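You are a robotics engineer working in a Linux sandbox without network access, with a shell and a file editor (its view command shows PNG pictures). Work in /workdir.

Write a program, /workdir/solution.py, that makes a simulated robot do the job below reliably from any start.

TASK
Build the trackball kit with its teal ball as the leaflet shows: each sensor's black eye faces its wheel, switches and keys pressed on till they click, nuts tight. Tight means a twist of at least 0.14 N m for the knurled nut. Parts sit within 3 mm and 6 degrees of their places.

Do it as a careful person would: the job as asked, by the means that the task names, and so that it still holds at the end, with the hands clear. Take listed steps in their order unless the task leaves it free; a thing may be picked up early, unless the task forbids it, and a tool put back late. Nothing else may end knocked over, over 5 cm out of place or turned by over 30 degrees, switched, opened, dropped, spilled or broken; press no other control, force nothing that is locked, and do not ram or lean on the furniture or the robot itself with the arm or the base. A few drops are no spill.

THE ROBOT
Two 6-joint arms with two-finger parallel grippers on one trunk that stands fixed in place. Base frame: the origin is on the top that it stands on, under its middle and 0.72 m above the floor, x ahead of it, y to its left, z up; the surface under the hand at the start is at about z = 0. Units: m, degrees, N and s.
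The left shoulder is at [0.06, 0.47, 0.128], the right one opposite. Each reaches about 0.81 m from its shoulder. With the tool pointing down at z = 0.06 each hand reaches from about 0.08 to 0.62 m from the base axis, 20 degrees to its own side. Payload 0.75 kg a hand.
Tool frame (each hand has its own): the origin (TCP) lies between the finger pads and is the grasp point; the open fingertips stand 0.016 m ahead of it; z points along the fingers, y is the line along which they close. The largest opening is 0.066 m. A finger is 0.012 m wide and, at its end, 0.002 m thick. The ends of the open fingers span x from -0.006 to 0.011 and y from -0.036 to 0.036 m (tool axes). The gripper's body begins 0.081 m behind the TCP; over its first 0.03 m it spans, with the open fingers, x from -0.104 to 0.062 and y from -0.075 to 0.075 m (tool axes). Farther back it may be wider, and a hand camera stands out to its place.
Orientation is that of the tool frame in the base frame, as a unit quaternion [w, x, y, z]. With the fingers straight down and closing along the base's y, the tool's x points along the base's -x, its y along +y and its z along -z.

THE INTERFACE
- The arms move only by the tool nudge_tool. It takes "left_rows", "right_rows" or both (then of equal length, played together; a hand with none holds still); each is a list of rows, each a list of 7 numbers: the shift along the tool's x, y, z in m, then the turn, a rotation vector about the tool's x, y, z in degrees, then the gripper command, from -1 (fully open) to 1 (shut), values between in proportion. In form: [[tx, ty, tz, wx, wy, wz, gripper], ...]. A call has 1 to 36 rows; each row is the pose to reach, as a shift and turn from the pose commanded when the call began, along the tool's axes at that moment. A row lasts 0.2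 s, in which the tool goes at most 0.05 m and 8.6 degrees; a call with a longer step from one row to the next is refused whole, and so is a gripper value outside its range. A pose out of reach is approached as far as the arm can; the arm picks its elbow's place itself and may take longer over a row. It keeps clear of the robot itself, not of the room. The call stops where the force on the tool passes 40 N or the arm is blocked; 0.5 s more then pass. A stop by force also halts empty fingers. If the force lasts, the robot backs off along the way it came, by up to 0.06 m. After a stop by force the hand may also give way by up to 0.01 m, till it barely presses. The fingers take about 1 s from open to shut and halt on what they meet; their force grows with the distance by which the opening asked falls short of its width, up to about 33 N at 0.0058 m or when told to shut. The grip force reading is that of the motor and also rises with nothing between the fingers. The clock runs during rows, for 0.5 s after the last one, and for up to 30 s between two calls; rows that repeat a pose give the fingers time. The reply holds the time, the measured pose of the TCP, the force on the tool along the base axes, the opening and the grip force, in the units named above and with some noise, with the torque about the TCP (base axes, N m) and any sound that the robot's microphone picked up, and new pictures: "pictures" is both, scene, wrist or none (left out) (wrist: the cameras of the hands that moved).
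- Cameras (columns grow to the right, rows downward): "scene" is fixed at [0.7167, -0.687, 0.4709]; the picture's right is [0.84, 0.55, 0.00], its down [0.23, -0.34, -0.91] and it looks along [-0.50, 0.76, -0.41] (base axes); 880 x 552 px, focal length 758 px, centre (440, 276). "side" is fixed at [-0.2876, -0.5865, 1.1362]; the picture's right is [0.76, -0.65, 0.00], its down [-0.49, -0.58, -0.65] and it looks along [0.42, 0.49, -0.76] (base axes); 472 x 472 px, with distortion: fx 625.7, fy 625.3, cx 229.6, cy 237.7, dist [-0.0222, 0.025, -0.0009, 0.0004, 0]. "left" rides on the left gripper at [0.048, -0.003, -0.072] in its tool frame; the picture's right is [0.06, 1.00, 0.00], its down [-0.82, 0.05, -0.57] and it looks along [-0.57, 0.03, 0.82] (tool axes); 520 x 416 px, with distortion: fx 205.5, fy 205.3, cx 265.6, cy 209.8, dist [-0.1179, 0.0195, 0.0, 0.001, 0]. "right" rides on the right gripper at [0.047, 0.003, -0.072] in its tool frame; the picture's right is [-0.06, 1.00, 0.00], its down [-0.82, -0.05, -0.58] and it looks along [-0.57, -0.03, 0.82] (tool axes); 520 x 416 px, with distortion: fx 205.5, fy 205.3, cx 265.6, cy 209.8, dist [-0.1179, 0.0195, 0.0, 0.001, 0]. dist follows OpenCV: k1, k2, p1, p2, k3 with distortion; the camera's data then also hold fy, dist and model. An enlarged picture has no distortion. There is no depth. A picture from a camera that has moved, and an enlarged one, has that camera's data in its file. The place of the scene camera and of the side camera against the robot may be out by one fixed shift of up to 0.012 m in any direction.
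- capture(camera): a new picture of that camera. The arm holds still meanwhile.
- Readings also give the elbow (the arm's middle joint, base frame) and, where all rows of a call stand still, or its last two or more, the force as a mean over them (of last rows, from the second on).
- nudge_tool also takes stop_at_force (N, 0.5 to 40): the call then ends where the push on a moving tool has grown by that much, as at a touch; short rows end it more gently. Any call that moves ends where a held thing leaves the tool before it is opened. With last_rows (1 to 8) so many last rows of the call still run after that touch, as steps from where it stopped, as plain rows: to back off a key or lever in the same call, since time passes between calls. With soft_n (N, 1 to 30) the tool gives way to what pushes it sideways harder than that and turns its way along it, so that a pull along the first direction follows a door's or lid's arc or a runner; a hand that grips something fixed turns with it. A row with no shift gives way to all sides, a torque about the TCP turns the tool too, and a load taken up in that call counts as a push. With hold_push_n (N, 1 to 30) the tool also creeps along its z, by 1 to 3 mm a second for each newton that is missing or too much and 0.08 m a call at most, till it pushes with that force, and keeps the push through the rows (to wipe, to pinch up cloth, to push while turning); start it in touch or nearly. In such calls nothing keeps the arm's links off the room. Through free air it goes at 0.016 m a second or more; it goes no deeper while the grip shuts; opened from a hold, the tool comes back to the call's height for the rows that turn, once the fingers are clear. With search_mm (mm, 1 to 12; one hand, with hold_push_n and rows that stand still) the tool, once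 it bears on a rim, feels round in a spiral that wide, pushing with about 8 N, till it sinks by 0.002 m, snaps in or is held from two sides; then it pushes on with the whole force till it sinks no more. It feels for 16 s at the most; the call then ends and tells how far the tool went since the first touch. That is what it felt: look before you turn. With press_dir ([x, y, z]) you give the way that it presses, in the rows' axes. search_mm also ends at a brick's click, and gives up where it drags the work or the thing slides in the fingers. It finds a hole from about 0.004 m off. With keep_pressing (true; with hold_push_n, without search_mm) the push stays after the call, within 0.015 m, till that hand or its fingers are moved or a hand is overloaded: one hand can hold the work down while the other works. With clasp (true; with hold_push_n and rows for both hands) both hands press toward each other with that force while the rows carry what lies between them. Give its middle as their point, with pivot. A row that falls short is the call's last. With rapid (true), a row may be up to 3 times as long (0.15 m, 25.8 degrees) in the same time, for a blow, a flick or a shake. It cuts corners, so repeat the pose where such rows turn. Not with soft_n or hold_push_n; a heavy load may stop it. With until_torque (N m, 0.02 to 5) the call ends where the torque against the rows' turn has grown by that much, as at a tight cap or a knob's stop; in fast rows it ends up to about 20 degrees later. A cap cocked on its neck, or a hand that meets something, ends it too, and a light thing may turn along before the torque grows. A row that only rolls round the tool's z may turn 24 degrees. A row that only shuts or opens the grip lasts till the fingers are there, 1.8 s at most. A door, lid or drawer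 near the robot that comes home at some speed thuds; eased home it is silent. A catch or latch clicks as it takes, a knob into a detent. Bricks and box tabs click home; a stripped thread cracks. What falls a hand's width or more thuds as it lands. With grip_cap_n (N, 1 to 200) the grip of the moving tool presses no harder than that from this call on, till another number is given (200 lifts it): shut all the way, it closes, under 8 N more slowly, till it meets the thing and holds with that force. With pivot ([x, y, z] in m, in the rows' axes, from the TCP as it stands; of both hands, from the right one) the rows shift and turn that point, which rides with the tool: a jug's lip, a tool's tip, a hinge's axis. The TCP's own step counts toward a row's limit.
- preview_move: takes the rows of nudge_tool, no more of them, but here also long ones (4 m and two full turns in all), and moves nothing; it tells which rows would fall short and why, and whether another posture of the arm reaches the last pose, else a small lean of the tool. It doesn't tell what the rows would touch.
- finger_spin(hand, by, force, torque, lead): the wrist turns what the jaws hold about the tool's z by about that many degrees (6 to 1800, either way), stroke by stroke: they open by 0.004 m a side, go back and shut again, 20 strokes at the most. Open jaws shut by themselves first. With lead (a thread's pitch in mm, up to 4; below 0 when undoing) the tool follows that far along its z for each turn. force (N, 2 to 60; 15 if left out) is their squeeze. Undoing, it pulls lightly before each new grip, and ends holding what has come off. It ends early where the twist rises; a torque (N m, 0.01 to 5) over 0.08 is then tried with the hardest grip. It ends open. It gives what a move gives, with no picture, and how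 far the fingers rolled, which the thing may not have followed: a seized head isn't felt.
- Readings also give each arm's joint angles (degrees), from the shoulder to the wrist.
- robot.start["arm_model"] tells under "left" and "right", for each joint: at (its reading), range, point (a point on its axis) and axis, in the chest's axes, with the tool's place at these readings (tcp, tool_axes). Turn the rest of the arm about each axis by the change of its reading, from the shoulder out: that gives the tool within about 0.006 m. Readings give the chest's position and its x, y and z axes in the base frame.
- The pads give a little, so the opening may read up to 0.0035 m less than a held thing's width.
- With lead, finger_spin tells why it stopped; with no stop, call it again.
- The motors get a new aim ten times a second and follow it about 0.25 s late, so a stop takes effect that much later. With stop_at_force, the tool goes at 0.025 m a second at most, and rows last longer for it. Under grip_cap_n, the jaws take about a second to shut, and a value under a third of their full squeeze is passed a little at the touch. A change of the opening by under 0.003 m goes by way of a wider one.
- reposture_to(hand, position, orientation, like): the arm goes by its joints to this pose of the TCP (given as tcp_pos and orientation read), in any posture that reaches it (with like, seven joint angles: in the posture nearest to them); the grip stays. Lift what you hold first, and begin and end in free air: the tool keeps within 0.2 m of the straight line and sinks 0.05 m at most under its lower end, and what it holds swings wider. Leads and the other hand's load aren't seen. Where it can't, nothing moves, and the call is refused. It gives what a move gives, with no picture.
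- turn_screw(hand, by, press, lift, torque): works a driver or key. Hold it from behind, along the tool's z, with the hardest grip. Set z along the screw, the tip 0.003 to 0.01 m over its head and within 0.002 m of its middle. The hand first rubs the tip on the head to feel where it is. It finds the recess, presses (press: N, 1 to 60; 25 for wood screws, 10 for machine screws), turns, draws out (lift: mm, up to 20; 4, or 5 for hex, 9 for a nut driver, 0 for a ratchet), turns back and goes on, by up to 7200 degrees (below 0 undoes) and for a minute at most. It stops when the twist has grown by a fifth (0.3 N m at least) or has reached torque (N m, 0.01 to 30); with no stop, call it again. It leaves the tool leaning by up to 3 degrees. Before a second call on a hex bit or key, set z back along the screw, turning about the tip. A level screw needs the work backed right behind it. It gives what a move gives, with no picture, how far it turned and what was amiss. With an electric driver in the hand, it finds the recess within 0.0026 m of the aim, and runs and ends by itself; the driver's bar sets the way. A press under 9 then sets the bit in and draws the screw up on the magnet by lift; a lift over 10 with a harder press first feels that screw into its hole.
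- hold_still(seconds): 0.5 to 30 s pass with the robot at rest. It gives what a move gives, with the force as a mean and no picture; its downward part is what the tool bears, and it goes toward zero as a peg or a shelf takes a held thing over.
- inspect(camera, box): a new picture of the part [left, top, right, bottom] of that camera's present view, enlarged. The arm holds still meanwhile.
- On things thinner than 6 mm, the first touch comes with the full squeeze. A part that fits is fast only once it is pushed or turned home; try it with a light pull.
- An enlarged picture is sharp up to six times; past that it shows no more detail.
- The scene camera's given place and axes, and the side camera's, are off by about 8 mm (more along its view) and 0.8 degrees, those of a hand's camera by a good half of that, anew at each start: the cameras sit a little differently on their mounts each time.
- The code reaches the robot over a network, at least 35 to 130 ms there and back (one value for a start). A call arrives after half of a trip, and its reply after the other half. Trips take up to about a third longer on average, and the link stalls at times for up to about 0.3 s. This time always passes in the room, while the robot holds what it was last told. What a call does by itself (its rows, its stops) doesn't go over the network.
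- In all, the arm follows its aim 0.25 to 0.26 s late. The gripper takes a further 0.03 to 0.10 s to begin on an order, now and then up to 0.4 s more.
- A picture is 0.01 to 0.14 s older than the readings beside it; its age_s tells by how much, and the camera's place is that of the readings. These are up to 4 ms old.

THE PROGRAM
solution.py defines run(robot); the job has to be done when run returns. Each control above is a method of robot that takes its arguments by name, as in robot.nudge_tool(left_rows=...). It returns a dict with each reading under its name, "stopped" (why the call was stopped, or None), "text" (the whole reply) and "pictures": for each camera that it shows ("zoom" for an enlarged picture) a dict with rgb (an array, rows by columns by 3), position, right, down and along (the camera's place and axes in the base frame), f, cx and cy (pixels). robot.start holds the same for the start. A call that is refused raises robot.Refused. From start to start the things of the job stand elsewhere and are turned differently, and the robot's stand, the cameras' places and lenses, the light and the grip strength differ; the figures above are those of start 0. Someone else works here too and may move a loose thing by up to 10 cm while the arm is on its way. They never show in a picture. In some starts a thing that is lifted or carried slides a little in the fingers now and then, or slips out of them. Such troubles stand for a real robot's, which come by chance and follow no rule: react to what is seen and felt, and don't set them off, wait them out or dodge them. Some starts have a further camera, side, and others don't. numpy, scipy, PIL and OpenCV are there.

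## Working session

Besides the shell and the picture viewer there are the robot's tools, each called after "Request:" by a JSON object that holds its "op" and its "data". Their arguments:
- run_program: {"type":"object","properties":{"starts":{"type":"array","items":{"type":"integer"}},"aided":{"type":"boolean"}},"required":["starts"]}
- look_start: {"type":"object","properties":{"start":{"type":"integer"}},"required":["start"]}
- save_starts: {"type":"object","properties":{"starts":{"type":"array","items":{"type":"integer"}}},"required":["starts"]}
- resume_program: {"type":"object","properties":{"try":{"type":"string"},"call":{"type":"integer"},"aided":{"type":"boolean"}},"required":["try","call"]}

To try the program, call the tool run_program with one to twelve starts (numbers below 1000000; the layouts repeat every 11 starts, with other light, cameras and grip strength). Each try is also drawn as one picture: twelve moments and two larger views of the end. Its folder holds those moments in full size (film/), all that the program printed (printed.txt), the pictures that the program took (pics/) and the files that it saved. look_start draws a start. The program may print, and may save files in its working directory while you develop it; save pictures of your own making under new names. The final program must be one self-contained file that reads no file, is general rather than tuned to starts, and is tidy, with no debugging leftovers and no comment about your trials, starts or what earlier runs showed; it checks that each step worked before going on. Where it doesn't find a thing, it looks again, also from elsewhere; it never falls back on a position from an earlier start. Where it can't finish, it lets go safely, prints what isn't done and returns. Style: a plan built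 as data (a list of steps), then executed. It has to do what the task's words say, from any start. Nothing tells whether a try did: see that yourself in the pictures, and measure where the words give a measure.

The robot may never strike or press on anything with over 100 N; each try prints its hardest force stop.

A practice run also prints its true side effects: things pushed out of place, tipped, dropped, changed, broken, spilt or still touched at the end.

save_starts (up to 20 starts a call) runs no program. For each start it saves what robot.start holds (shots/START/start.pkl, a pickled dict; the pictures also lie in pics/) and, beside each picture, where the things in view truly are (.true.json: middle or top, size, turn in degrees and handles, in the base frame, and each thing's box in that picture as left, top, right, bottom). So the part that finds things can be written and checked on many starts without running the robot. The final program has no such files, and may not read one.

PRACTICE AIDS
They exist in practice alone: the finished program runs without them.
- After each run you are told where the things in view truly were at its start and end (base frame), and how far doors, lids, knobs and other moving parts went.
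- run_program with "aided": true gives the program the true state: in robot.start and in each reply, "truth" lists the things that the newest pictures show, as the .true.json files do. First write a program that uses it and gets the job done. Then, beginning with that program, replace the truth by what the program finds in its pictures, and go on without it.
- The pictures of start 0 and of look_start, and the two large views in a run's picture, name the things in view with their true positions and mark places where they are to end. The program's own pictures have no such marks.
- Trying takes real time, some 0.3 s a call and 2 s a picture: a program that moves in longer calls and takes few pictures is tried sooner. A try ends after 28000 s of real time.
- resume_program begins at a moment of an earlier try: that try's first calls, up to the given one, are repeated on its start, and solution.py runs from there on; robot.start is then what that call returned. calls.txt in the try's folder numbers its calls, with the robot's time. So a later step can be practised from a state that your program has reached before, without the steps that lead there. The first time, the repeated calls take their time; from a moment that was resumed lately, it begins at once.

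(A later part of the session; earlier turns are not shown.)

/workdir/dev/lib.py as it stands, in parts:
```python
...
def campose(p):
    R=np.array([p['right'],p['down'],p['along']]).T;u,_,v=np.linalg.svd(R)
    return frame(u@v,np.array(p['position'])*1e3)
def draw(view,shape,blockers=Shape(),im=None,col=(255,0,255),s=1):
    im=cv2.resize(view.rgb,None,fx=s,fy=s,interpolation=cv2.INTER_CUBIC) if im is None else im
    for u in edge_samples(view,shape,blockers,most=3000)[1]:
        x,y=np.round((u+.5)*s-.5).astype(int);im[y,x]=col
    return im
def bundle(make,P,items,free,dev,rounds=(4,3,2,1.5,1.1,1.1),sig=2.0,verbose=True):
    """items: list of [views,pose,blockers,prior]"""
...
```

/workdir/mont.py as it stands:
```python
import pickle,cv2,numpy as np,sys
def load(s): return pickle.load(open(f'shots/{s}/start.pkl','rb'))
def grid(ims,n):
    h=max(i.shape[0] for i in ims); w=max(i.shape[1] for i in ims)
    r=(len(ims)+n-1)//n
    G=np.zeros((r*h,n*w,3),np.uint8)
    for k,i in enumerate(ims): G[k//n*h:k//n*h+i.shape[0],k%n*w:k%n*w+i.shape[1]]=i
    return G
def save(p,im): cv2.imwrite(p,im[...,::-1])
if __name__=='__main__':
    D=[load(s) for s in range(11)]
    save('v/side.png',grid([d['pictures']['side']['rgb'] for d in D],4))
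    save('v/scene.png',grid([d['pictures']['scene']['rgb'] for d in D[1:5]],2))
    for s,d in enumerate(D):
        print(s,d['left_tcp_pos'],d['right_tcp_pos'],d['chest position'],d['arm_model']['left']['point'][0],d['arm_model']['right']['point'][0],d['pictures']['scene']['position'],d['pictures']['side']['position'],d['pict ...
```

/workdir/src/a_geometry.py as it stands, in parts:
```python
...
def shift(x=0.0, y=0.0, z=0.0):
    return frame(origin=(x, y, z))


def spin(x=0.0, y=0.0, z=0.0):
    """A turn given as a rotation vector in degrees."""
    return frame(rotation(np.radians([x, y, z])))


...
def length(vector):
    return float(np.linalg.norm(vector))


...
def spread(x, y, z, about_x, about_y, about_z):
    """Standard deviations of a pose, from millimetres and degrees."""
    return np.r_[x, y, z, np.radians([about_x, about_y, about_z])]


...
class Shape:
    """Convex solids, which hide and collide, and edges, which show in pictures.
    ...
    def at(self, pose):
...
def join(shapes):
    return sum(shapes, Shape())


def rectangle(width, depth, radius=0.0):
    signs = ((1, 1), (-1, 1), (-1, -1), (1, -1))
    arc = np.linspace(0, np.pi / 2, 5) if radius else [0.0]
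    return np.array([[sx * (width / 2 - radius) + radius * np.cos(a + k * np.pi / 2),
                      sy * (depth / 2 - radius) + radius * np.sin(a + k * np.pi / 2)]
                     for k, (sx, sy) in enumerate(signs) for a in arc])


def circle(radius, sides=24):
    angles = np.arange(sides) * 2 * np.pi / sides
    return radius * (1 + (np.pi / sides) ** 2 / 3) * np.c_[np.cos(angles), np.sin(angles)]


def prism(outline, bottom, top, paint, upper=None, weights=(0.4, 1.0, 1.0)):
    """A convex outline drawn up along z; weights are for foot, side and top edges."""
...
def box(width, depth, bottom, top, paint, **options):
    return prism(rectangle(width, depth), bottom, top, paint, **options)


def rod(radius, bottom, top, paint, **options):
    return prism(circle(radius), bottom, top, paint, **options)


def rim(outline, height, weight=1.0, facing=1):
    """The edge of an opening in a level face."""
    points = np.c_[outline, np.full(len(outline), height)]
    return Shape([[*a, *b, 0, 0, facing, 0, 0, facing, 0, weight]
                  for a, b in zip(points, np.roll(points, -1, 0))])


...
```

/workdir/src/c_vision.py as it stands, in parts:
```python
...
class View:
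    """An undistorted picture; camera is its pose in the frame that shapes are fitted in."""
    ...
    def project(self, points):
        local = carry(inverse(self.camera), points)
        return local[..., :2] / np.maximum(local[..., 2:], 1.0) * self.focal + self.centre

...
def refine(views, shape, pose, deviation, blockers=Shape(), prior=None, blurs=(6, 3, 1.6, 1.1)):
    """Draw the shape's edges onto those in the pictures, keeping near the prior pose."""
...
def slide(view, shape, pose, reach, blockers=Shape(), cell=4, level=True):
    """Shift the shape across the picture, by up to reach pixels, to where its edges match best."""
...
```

View /workdir/v/a.png

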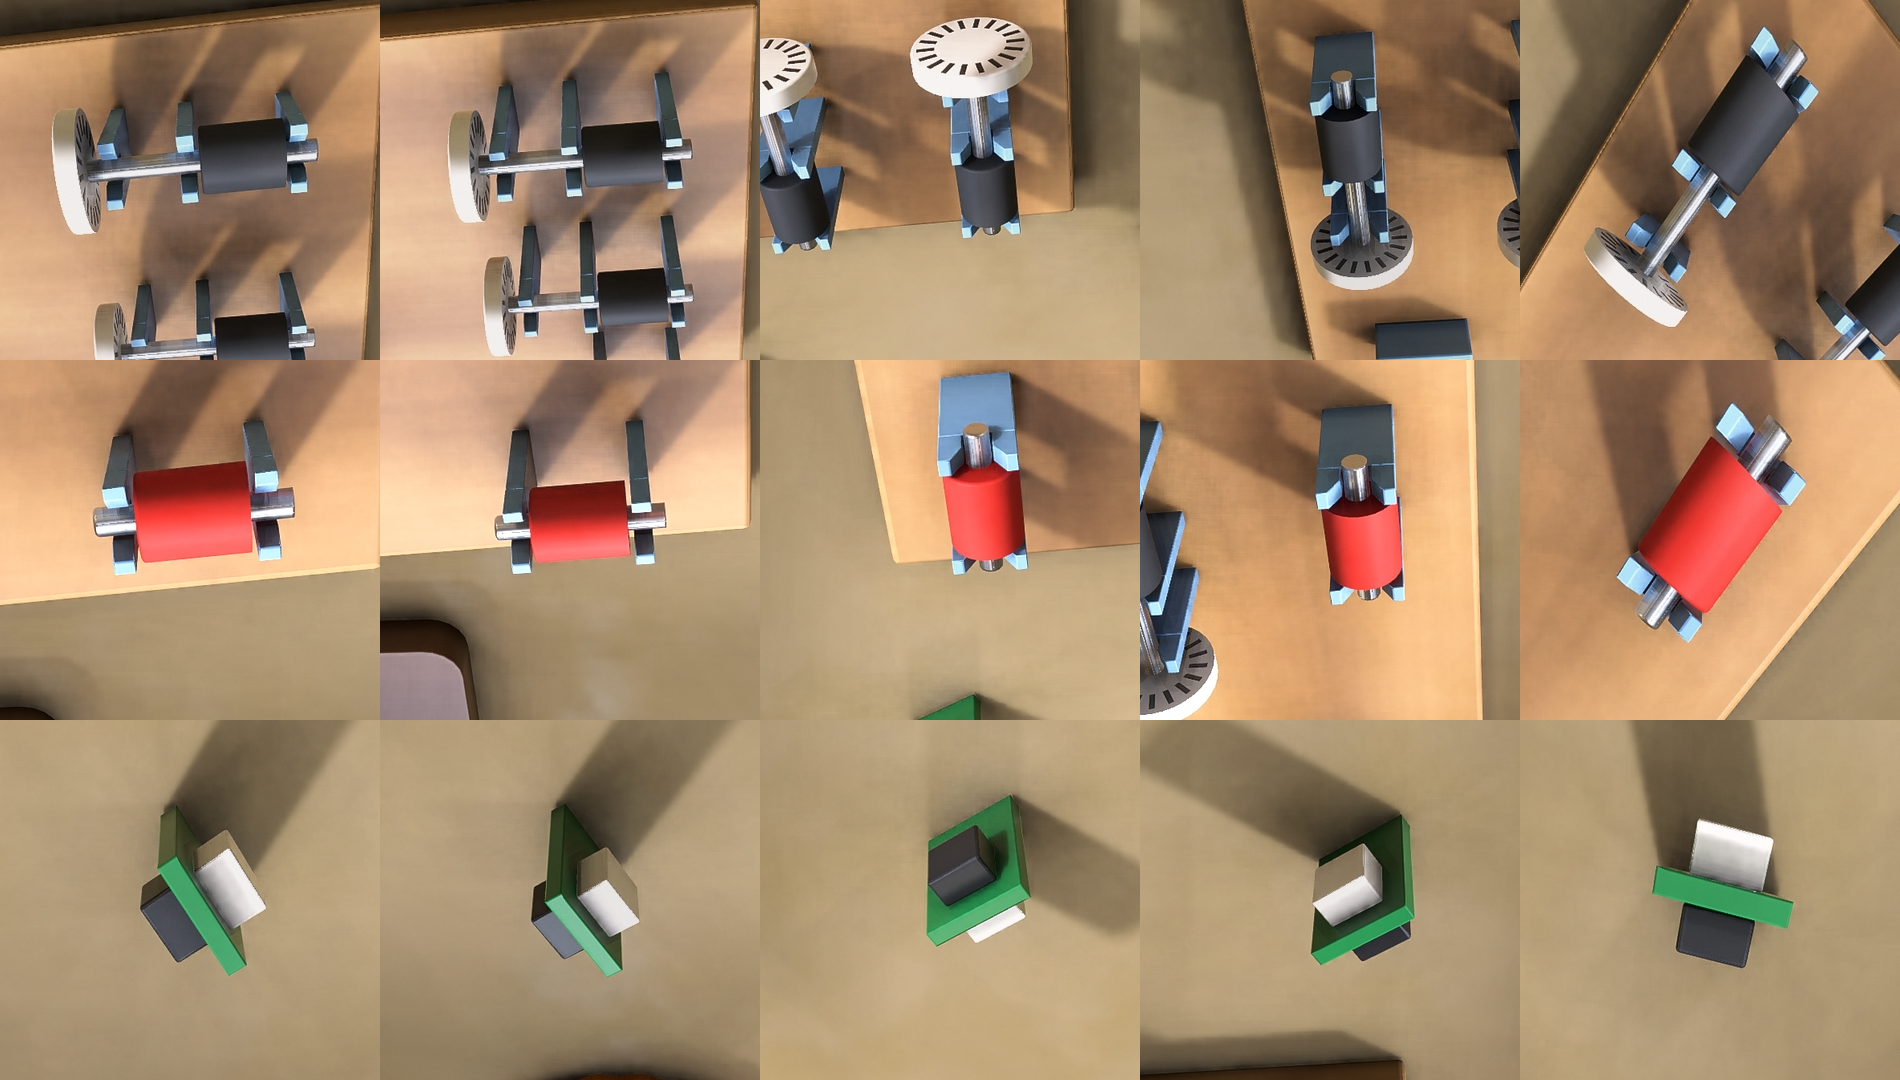

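View /workdir/v/b.png

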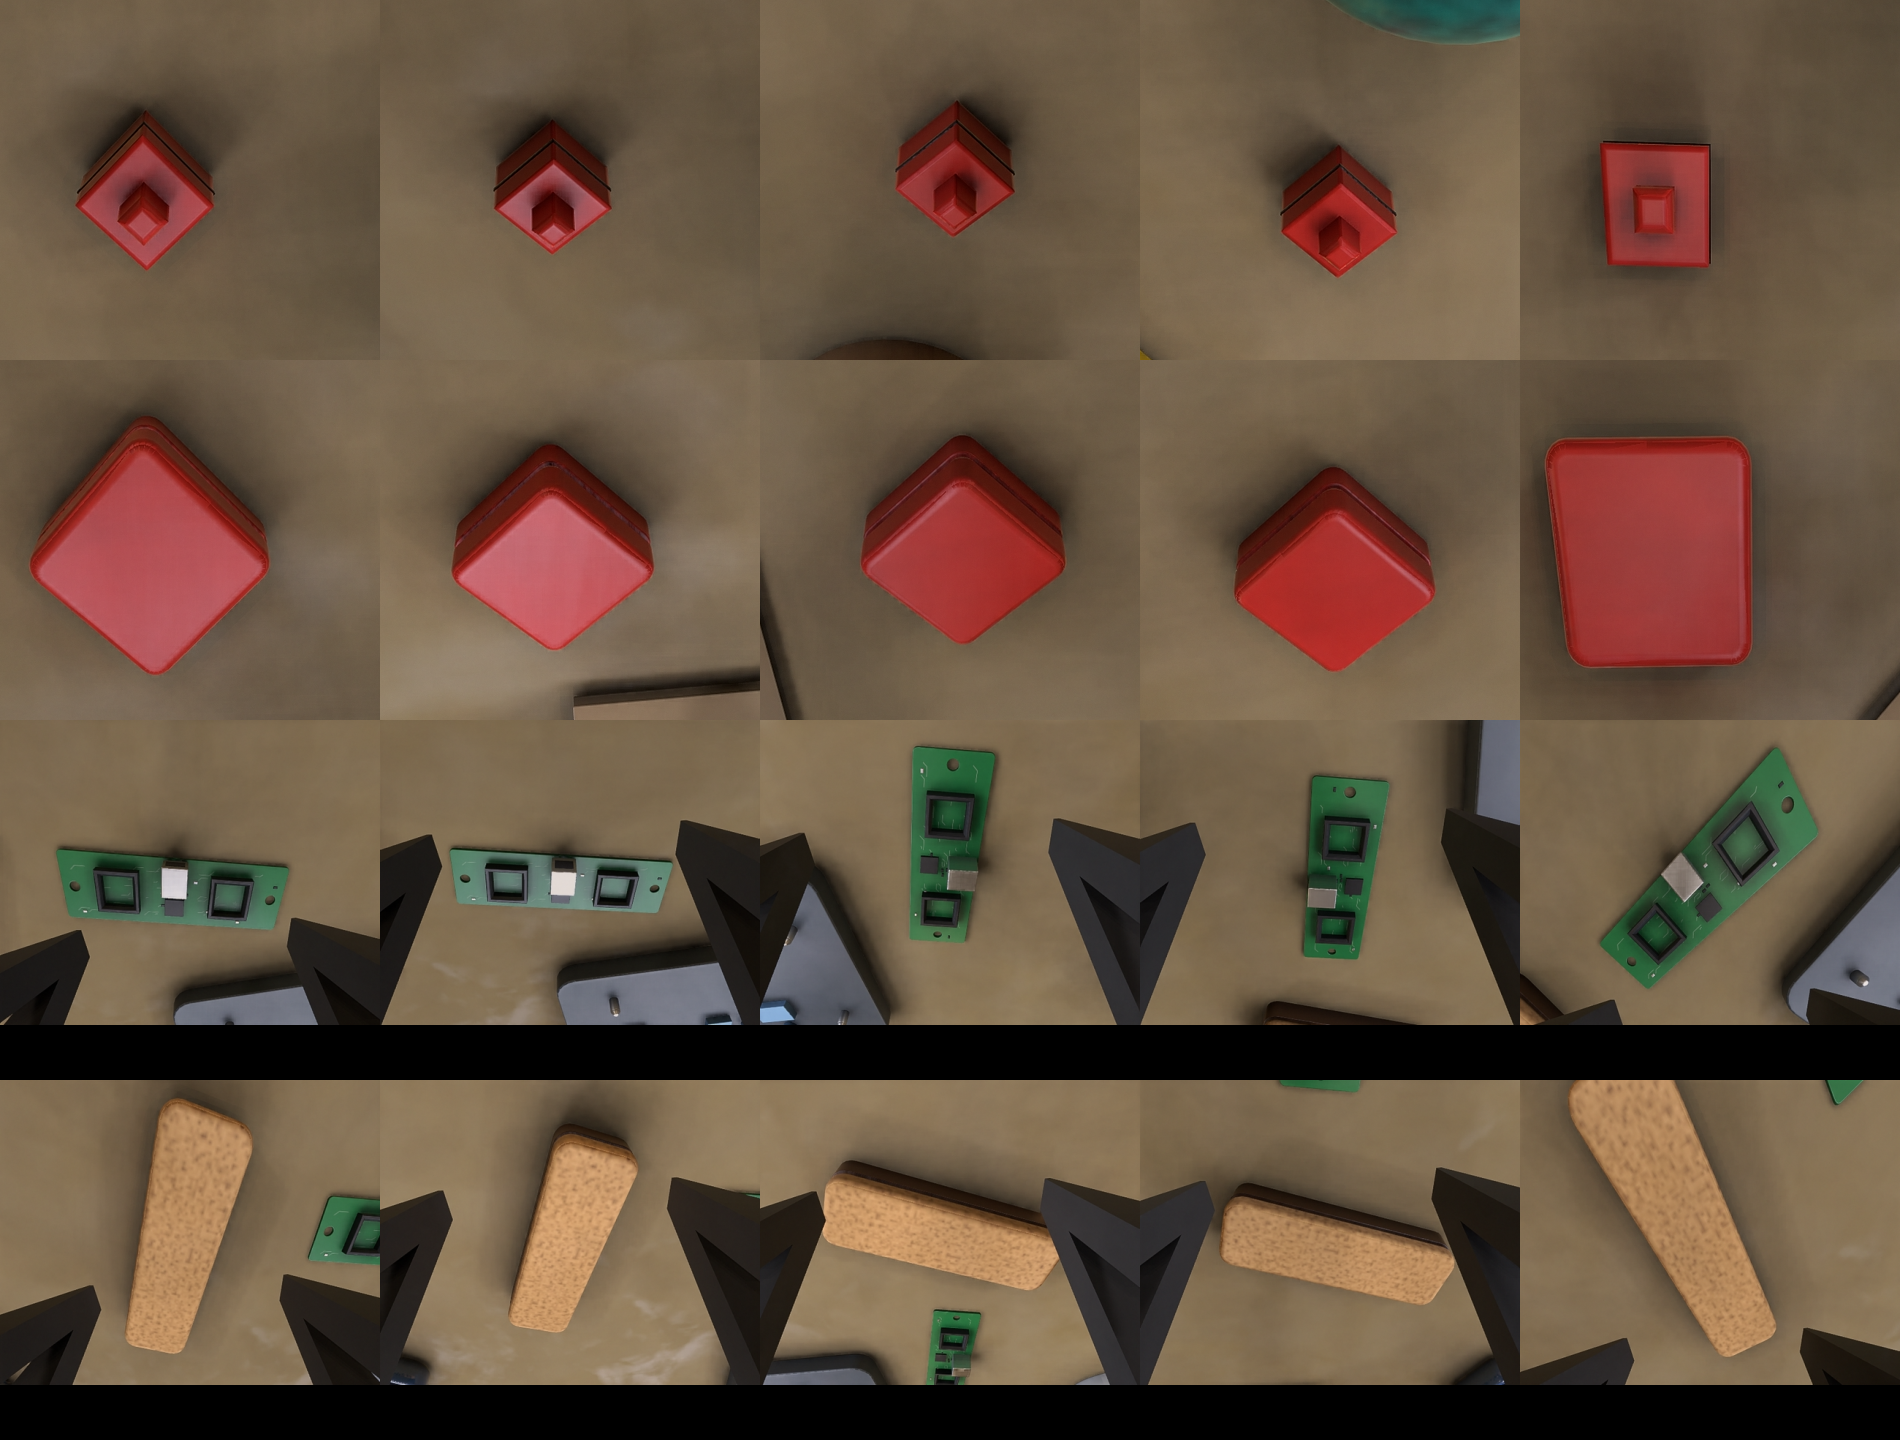

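```bash
cd /workdir && cat > dev/fitparts.py <<'EOF'
from lib import *
L=pickle.load(open('runs/010_start2/log.pkl','rb'))+pickle.load(open('runs/010_start8/log.pkl','rb'))
X=spin(y=90)
def R4(x0,x1,y0,y1): return np.array([[x1,y1],[x0,y1],[x0,y0],[x1,y0]])
def fork(P):
    t=P['t']/2;s=box(2*t,2*P['w'],P['z0'],P['zb'],'blue',weights=(.3,1,0))
    for sg in(1,-1):
        y=lambda a:sorted([sg*a,sg*P['w']])
        s+=prism(R4(-t,t,*y(P['n'])),P['zb'],P['zc'],'blue',weights=(0,.7,0))+prism(R4(-t,t,*y(P['n'])),P['zc'],P['z1'],'blue',upper=R4(-P['ti'],P['to'],*y(P['v'])),weights=(0,1,1))
    return s
FK=dict(t=3,w=6,z0=-22,zb=-2,zc=2,z1=6.5,n=2.4,v=4.2,ti=.7,to=1.5,f1=9.8)
def idler(P): return (rod(6,-P['s'],P['s'],'red',weights=(1,1,1))+rod(P['ar'],-P['a'],P['a'],'steel',weights=(1,1,1))).at(X)+fork(P).at(shift(P['f1']))+fork(P).at(spin(z=180)@shift(P['f1']))
def roller(P): return (rod(P['r'],-P['s'],P['s'],'black',weights=(1,1,1))+rod(2,-P['a'],P['w0'],'steel',weights=(1,1,0))+rod(11,P['w0'],P['w1'],'white',weights=(1,1,1))).at(X)+fork(P).at(shift(P['f1']))+fork(P).at(spin(z=180)@shift(P['f1']))+fork(P).at(spin(z=180)@shift(-P['f3']))
def sensor(P): return box(P['t'],18,0,P['h'],'green')+prism(R4(-P['ex'],-P['t']/2,-P['ey'],P['ey']),P['e0'],P['e1'],'black',weights=(1,1,1))+prism(R4(P['t']/2,P['cx'],-P['cy'],P['cy']),P['c0'],P['c1'],'white',weights=(1,1,1))
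def switch(P): return box(14,14,0,P['h'],'red')+box(P['s'],P['s'],P['h'],P['sh'],'red',weights=(.3,.5,.5))
def cap(P): return prism(rectangle(26,26,P['r']),0,P['h'],'red',upper=rectangle(P['u'],P['u'],P['r']))
def board(P):
    s=prism(rectangle(112,P['d'],P['r']),0,P['t'],'green')
    for g in(-1,1): s+=box(P['so'],P['so'],P['t'],P['sh'],'black').at(shift(g*P['sx'],P['sy']))+rim(circle(P['hr']),P['t']+.01).at(shift(g*P['hx'],P['hy']))+rim(rectangle(P['si'],P['si']),P['sh']+.01,.3).at(shift(g*P['sx'],P['sy']))
    return s+prism(R4(-P['ux'],P['ux'],P['u0'],P['u1']),P['t'],P['uh'],'steel')+prism(R4(-P['cx'],P['cx'],P['c0'],P['c1']),P['t'],P['ch'],'black')
def rest(P): return prism(rectangle(120,P['d'],P['r']),0,P['m'],'walnut',weights=(.5,1,1))+prism(rectangle(P['W'],P['D'],P['r']),P['m'],P['h'],'cork',weights=(0,1,1))
def plate(P): return prism(rectangle(142,P['d'],P['r']),0,P['h'],'walnut').at(shift(0,P['oy']))+rod(P['co'],P['h'],P['ch'],'brass')+rim(circle(P['ci']),P['ch']+.01)+join(rim(circle(P['hr']),P['h']+.01).at(shift(g*P['hx'],P['hy'])) for g in(-1,1))
def ring(P): return rod(37.5,0,P['h'],'orange')+rim(circle(P['i']),P['h']+.01)
def nut(P): return rod(10.5,0,P['h'],'steel')+rim(circle(P['i']),P['h']+.01)
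ALL={'idler roller':(idler,dict(FK,s=8,ar=2,a=13.5),(0,0,0)),'slotted roller':(roller,dict(FK,r=6,s=8,a=13.5,w0=28.5,w1=32.5,f3=23.5),(9.5,0,0)),
'wheel sensor':(sensor,dict(t=3,h=29,ex=7.5,ey=5,e0=14,e1=24,cx=7.5,cy=5,c0=19,c1=27),(0,0,14.5)),
'key switch':(switch,dict(h=14,s=5,sh=20),(0,0,10.5)),'key cap':(cap,dict(r=3,h=14.5,u=25.5),(0,0,7.5)),
'switch board':(board,dict(d=34,r=2,t=2.5,so=20,si=17,sh=8,sx=28,sy=0,hx=50,hy=0,hr=2.6,ux=6,u0=2,u1=16,uh=15,cx=4.5,c0=-12,c1=-3,ch=4),(0,0,7.5)),
'wrist rest':(rest,dict(d=38,r=9,m=14,W=118,D=36,h=23),(0,0,12)),
'top plate':(plate,dict(d=94,r=8,h=10,oy=0,co=29,ci=26,ch=15,hr=3.2,hx=57,hy=0),(0,0,7.5)),
'thumb wheel ring':(ring,dict(h=9,i=30),(0,0,4.5)),'knurled nut':(nut,dict(h=15,i=3),(0,0,7.5))}
ims=[];out={}
for tag,(make,P,mid) in ALL.items():
    if len(sys.argv)>1 and not any(a in tag for a in sys.argv[1:]): continue
    items=[];dev=spread(20,20,6,2,2,5)
    for l in L:
        if l['tag']!=tag or l['box'] is None: continue
        v=View(l['pic'],campose(l['pic']));tr=l['truth'];tr=tr['things'] if isinstance(tr,dict) else tr
        c=[t for t in tr if t['name']==tag];t=min(c,key=lambda t:length(v.project(np.array(t['middle'])*1e3)-v.size/2))
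        yaw=[t[k] for k in t if 'turn' in k][0];best=None;S=make(P)
        for f in(0,180):
          T=shift(*np.array(t['middle'])*1e3)@spin(z=yaw+f)@shift(*-np.array(mid))
          for a in(-6,-3,0,3,6):
           for dz in (-6,0,6):
            sc,T1=slide(v,S,shift(z=dz)@T@spin(z=a),140);r=refine([v],S,T1,dev,prior=T)
            if best is None or r.quality>best[0].quality: best=r,T,f
        items.append([[v],best[0].pose,Shape(),best[1]]);print(best[2],end=' ')
    print(tag);P=bundle(make,P,items,list(P),dev,rounds=(8,6,4,3,2,1.5,1.1,1.1),verbose=False)
    print([round(refine(i[0],make(P),i[1],dev).quality,2) for i in items])
    ims+=[draw(i[0][0],make(P).at(i[1]))[30:390,70:450] for i in items[1:3]]
save('v/a.png',grid(ims,5))
EOF
python - <<'EOF'
import pickle
L=pickle.load(open('/workdir/runs/010_start2/log.pkl','rb'));print(str(L[0]['truth'])[:400]);print(pickle.load(open('/workdir/shots/0/start.pkl','rb'))['arm_model']['left'])
EOF
time python dev/fitparts.py
```

```text
[{'name': 'trackball base', 'centre': [0.295, -0.009, 0.036], 'size': [0.15, 0.197, 0.071], 'yaw': -93.0, 'tilt': 0, 'foot_top_z': [0.0, 0.071]}, {'name': 'slotted roller', 'centre': [0.237, 0.235, 0.032], 'size': [0.046, 0.022, 0.022], 'yaw': -83.0, 'tilt': 0, 'foot_top_z': [0.021, 0.043]}, {'name': 'slotted roller', 'centre': [0.276, 0.24, 0.032], 'size': [0.046, 0.022, 0.022], 'yaw': -83.0, 'ti
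{'at': [15.32, -10.65, 0.0, 92.31, 0.02, 99.42, 15.3], 'range': [[-175.0, 175.0], [-104.0, 70.0], [0.0, 0.0], [2.0, 178.0], [-175.0, 175.0], [-105.0, 126.0], [-175.0, 175.0]], 'point': [[0.06, 0.47, -0.048], [0.06, 0.47, 0.0], [0.06, 0.47, 0.0], [0.063, 0.4692, 0.3059], [0.2538, 0.4169, 0.3349], [0.3493, 0.3908, 0.3494], [0.3473, 0.3913, 0.2446]], 'axis': [[0.0, 0.0, -1.0], [0.2641, 0.9645, 0.0], [0.0, 0.0, 0.0], [0.2641, 0.9645, 0.0], [-0.9543, 0.2613, -0.145], [0.2642, 0.9645, -0.0003], [0.0184, -0.0047, 0.9998]], 'slides': [False, False, False, False, False, False, False], 'tcp': [0.3457, 0.3917, 0.1497], 'tool_axes': [[-0.9998, -0.0004, 0.0176], [-0.0004, 1.0, 0.0047], [-0.0176, 0.0047, -0.9998]]}Traceback (most recent call last):
  File "/workdir/dev/fitparts.py", line 39, in <module>
    c=[t for t in tr if t['name']==tag];t=min(c,key=lambda t:length(v.project(np.array(t['middle'])*1e3)-v.size/2))
                                          ~~~^^^^^^^^^^^^^^^^^^^^^^^^^^^^^^^^^^^^^^^^^^^^^^^^^^^^^^^^^^^^^^^^^^^^^^
  File "/workdir/dev/fitparts.py", line 39, in <lambda>
    c=[t for t in tr if t['name']==tag];t=min(c,key=lambda t:length(v.project(np.array(t['middle'])*1e3)-v.size/2))
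                                                                                       ~^^^^^^^^^^
KeyError: 'middle'

real	0m0.425s
user	0m0.493s
sys	0m0.097s
```

```bash
cd /workdir && sed -i "s/t\['middle'\]/t['centre']/g; s/yaw=\[t\[k\] for k in t if 'turn' in k\]\[0\]/yaw=t['yaw']/" dev/fitparts.py && time python dev/fitparts.py
```

```text
0 180 180 180 180 idler roller
{'t': 2.87, 'w': 6.02, 'z0': -20.22, 'zb': -2.0, 'zc': 1.01, 'z1': 4.54, 'n': 2.02, 'v': 4.14, 'ti': 1.51, 'to': 1.51, 'f1': 9.9, 's': 7.57, 'ar': 1.95, 'a': 13.57}
loose {'z0': 0.31, 'zb': 2.0, 'zc': 0.34}
[0.76, 0.79, 0.75, 0.73, 0.74]
0 0 0 0 0 slotted roller
{'t': 2.84, 'w': 6.04, 'z0': -20.15, 'zb': -2.0, 'zc': 1.25, 'z1': 4.55, 'n': 2.24, 'v': 4.16, 'ti': 1.54, 'to': 1.52, 'f1': 9.9, 'r': 5.98, 's': 7.57, 'a': 13.61, 'w0': 28.27, 'w1': 32.27, 'f3': 23.71}
loose {'z0': 0.4, 'zb': 2.0, 'zc': 0.37, 'w1': 0.15}
[0.69, 0.75, 0.69, 0.75, 0.73]
0 180 0 180 0 wheel sensor
{'t': 3.0, 'h': 28.74, 'ex': 7.4, 'ey': 4.91, 'e0': 14.45, 'e1': 24.36, 'cx': 7.41, 'cy': 4.94, 'c0': 14.66, 'c1': 24.43}
loose {'h': 0.48, 'e0': 0.35, 'e1': 0.45, 'c0': 0.45, 'c1': 0.4}
[0.76, 0.8, 0.79, 0.84, 0.86]
180 180 0 180 0 key switch
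{'h': 13.21, 's': 4.84, 'sh': 20.7}
loose {'h': 0.28, 'sh': 0.41}
[0.77, 0.77, 0.76, 0.77, 0.89]
0 180 0 0 180 key cap
{'r': 2.61, 'h': 14.09, 'u': 25.52}
loose {'h': 0.25}
[0.92, 0.81, 0.88, 0.83, 0.95]
0 0 0 0 0 switch board
{'d': 33.97, 'r': 2.12, 't': 0.31, 'so': 19.13, 'si': 19.03, 'sh': 4.91, 'sx': 27.72, 'sy': 0.64, 'hx': 50.01, 'hy': -0.05, 'hr': 2.43, 'ux': 5.89, 'u0': 2.15, 'u1': 16.02, 'uh': 13.73, 'cx': 5.04, 'c0': -11.9, 'c1': -3.01, 'ch': 2.08}
loose {'r': 0.37, 't': 0.25, 'sh': 0.26, 'u0': 0.16, 'uh': 0.31, 'c0': 0.17, 'c1': 0.2, 'ch': 0.38}
[0.87, 0.86, 0.83, 0.79, 0.86]
0 180 0 0 180 wrist rest
{'d': 36.4, 'r': 7.64, 'm': 14.83, 'W': 119.31, 'D': 37.63, 'h': 22.29}
loose {'d': 0.45, 'r': 0.24, 'm': 0.79, 'W': 0.4, 'D': 0.17, 'h': 0.63}
[0.85, 0.78, 0.74, 0.82, 0.87]
180 180 180 180 0 top plate
{'d': 93.86, 'r': 7.91, 'h': 9.06, 'oy': 0.05, 'co': 27.44, 'ci': 26.0, 'ch': 15.0, 'hr': 2.98, 'hx': 57.1, 'hy': -0.02}
loose {'d': 0.16, 'r': 0.34, 'h': 0.78, 'oy': 0.17, 'ci': 2.0, 'ch': 2.0, 'hy': 0.2}
[0.63, 0.68, 0.71, 0.65, 0.62]
180 180 0 0 0 thumb wheel ring
{'h': 6.82, 'i': 30.41}
loose {'h': 0.22}
[0.76, 0.61, 0.59, 0.58, 0.64]
0 180 0 0 180 knurled nut
{'h': 11.62, 'i': 2.88}
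loose {'h': 0.39}
[0.38, 0.4, 0.38, 0.38, 0.41]
real	0m35.526s
user	0m35.527s
sys	0m0.143s
```

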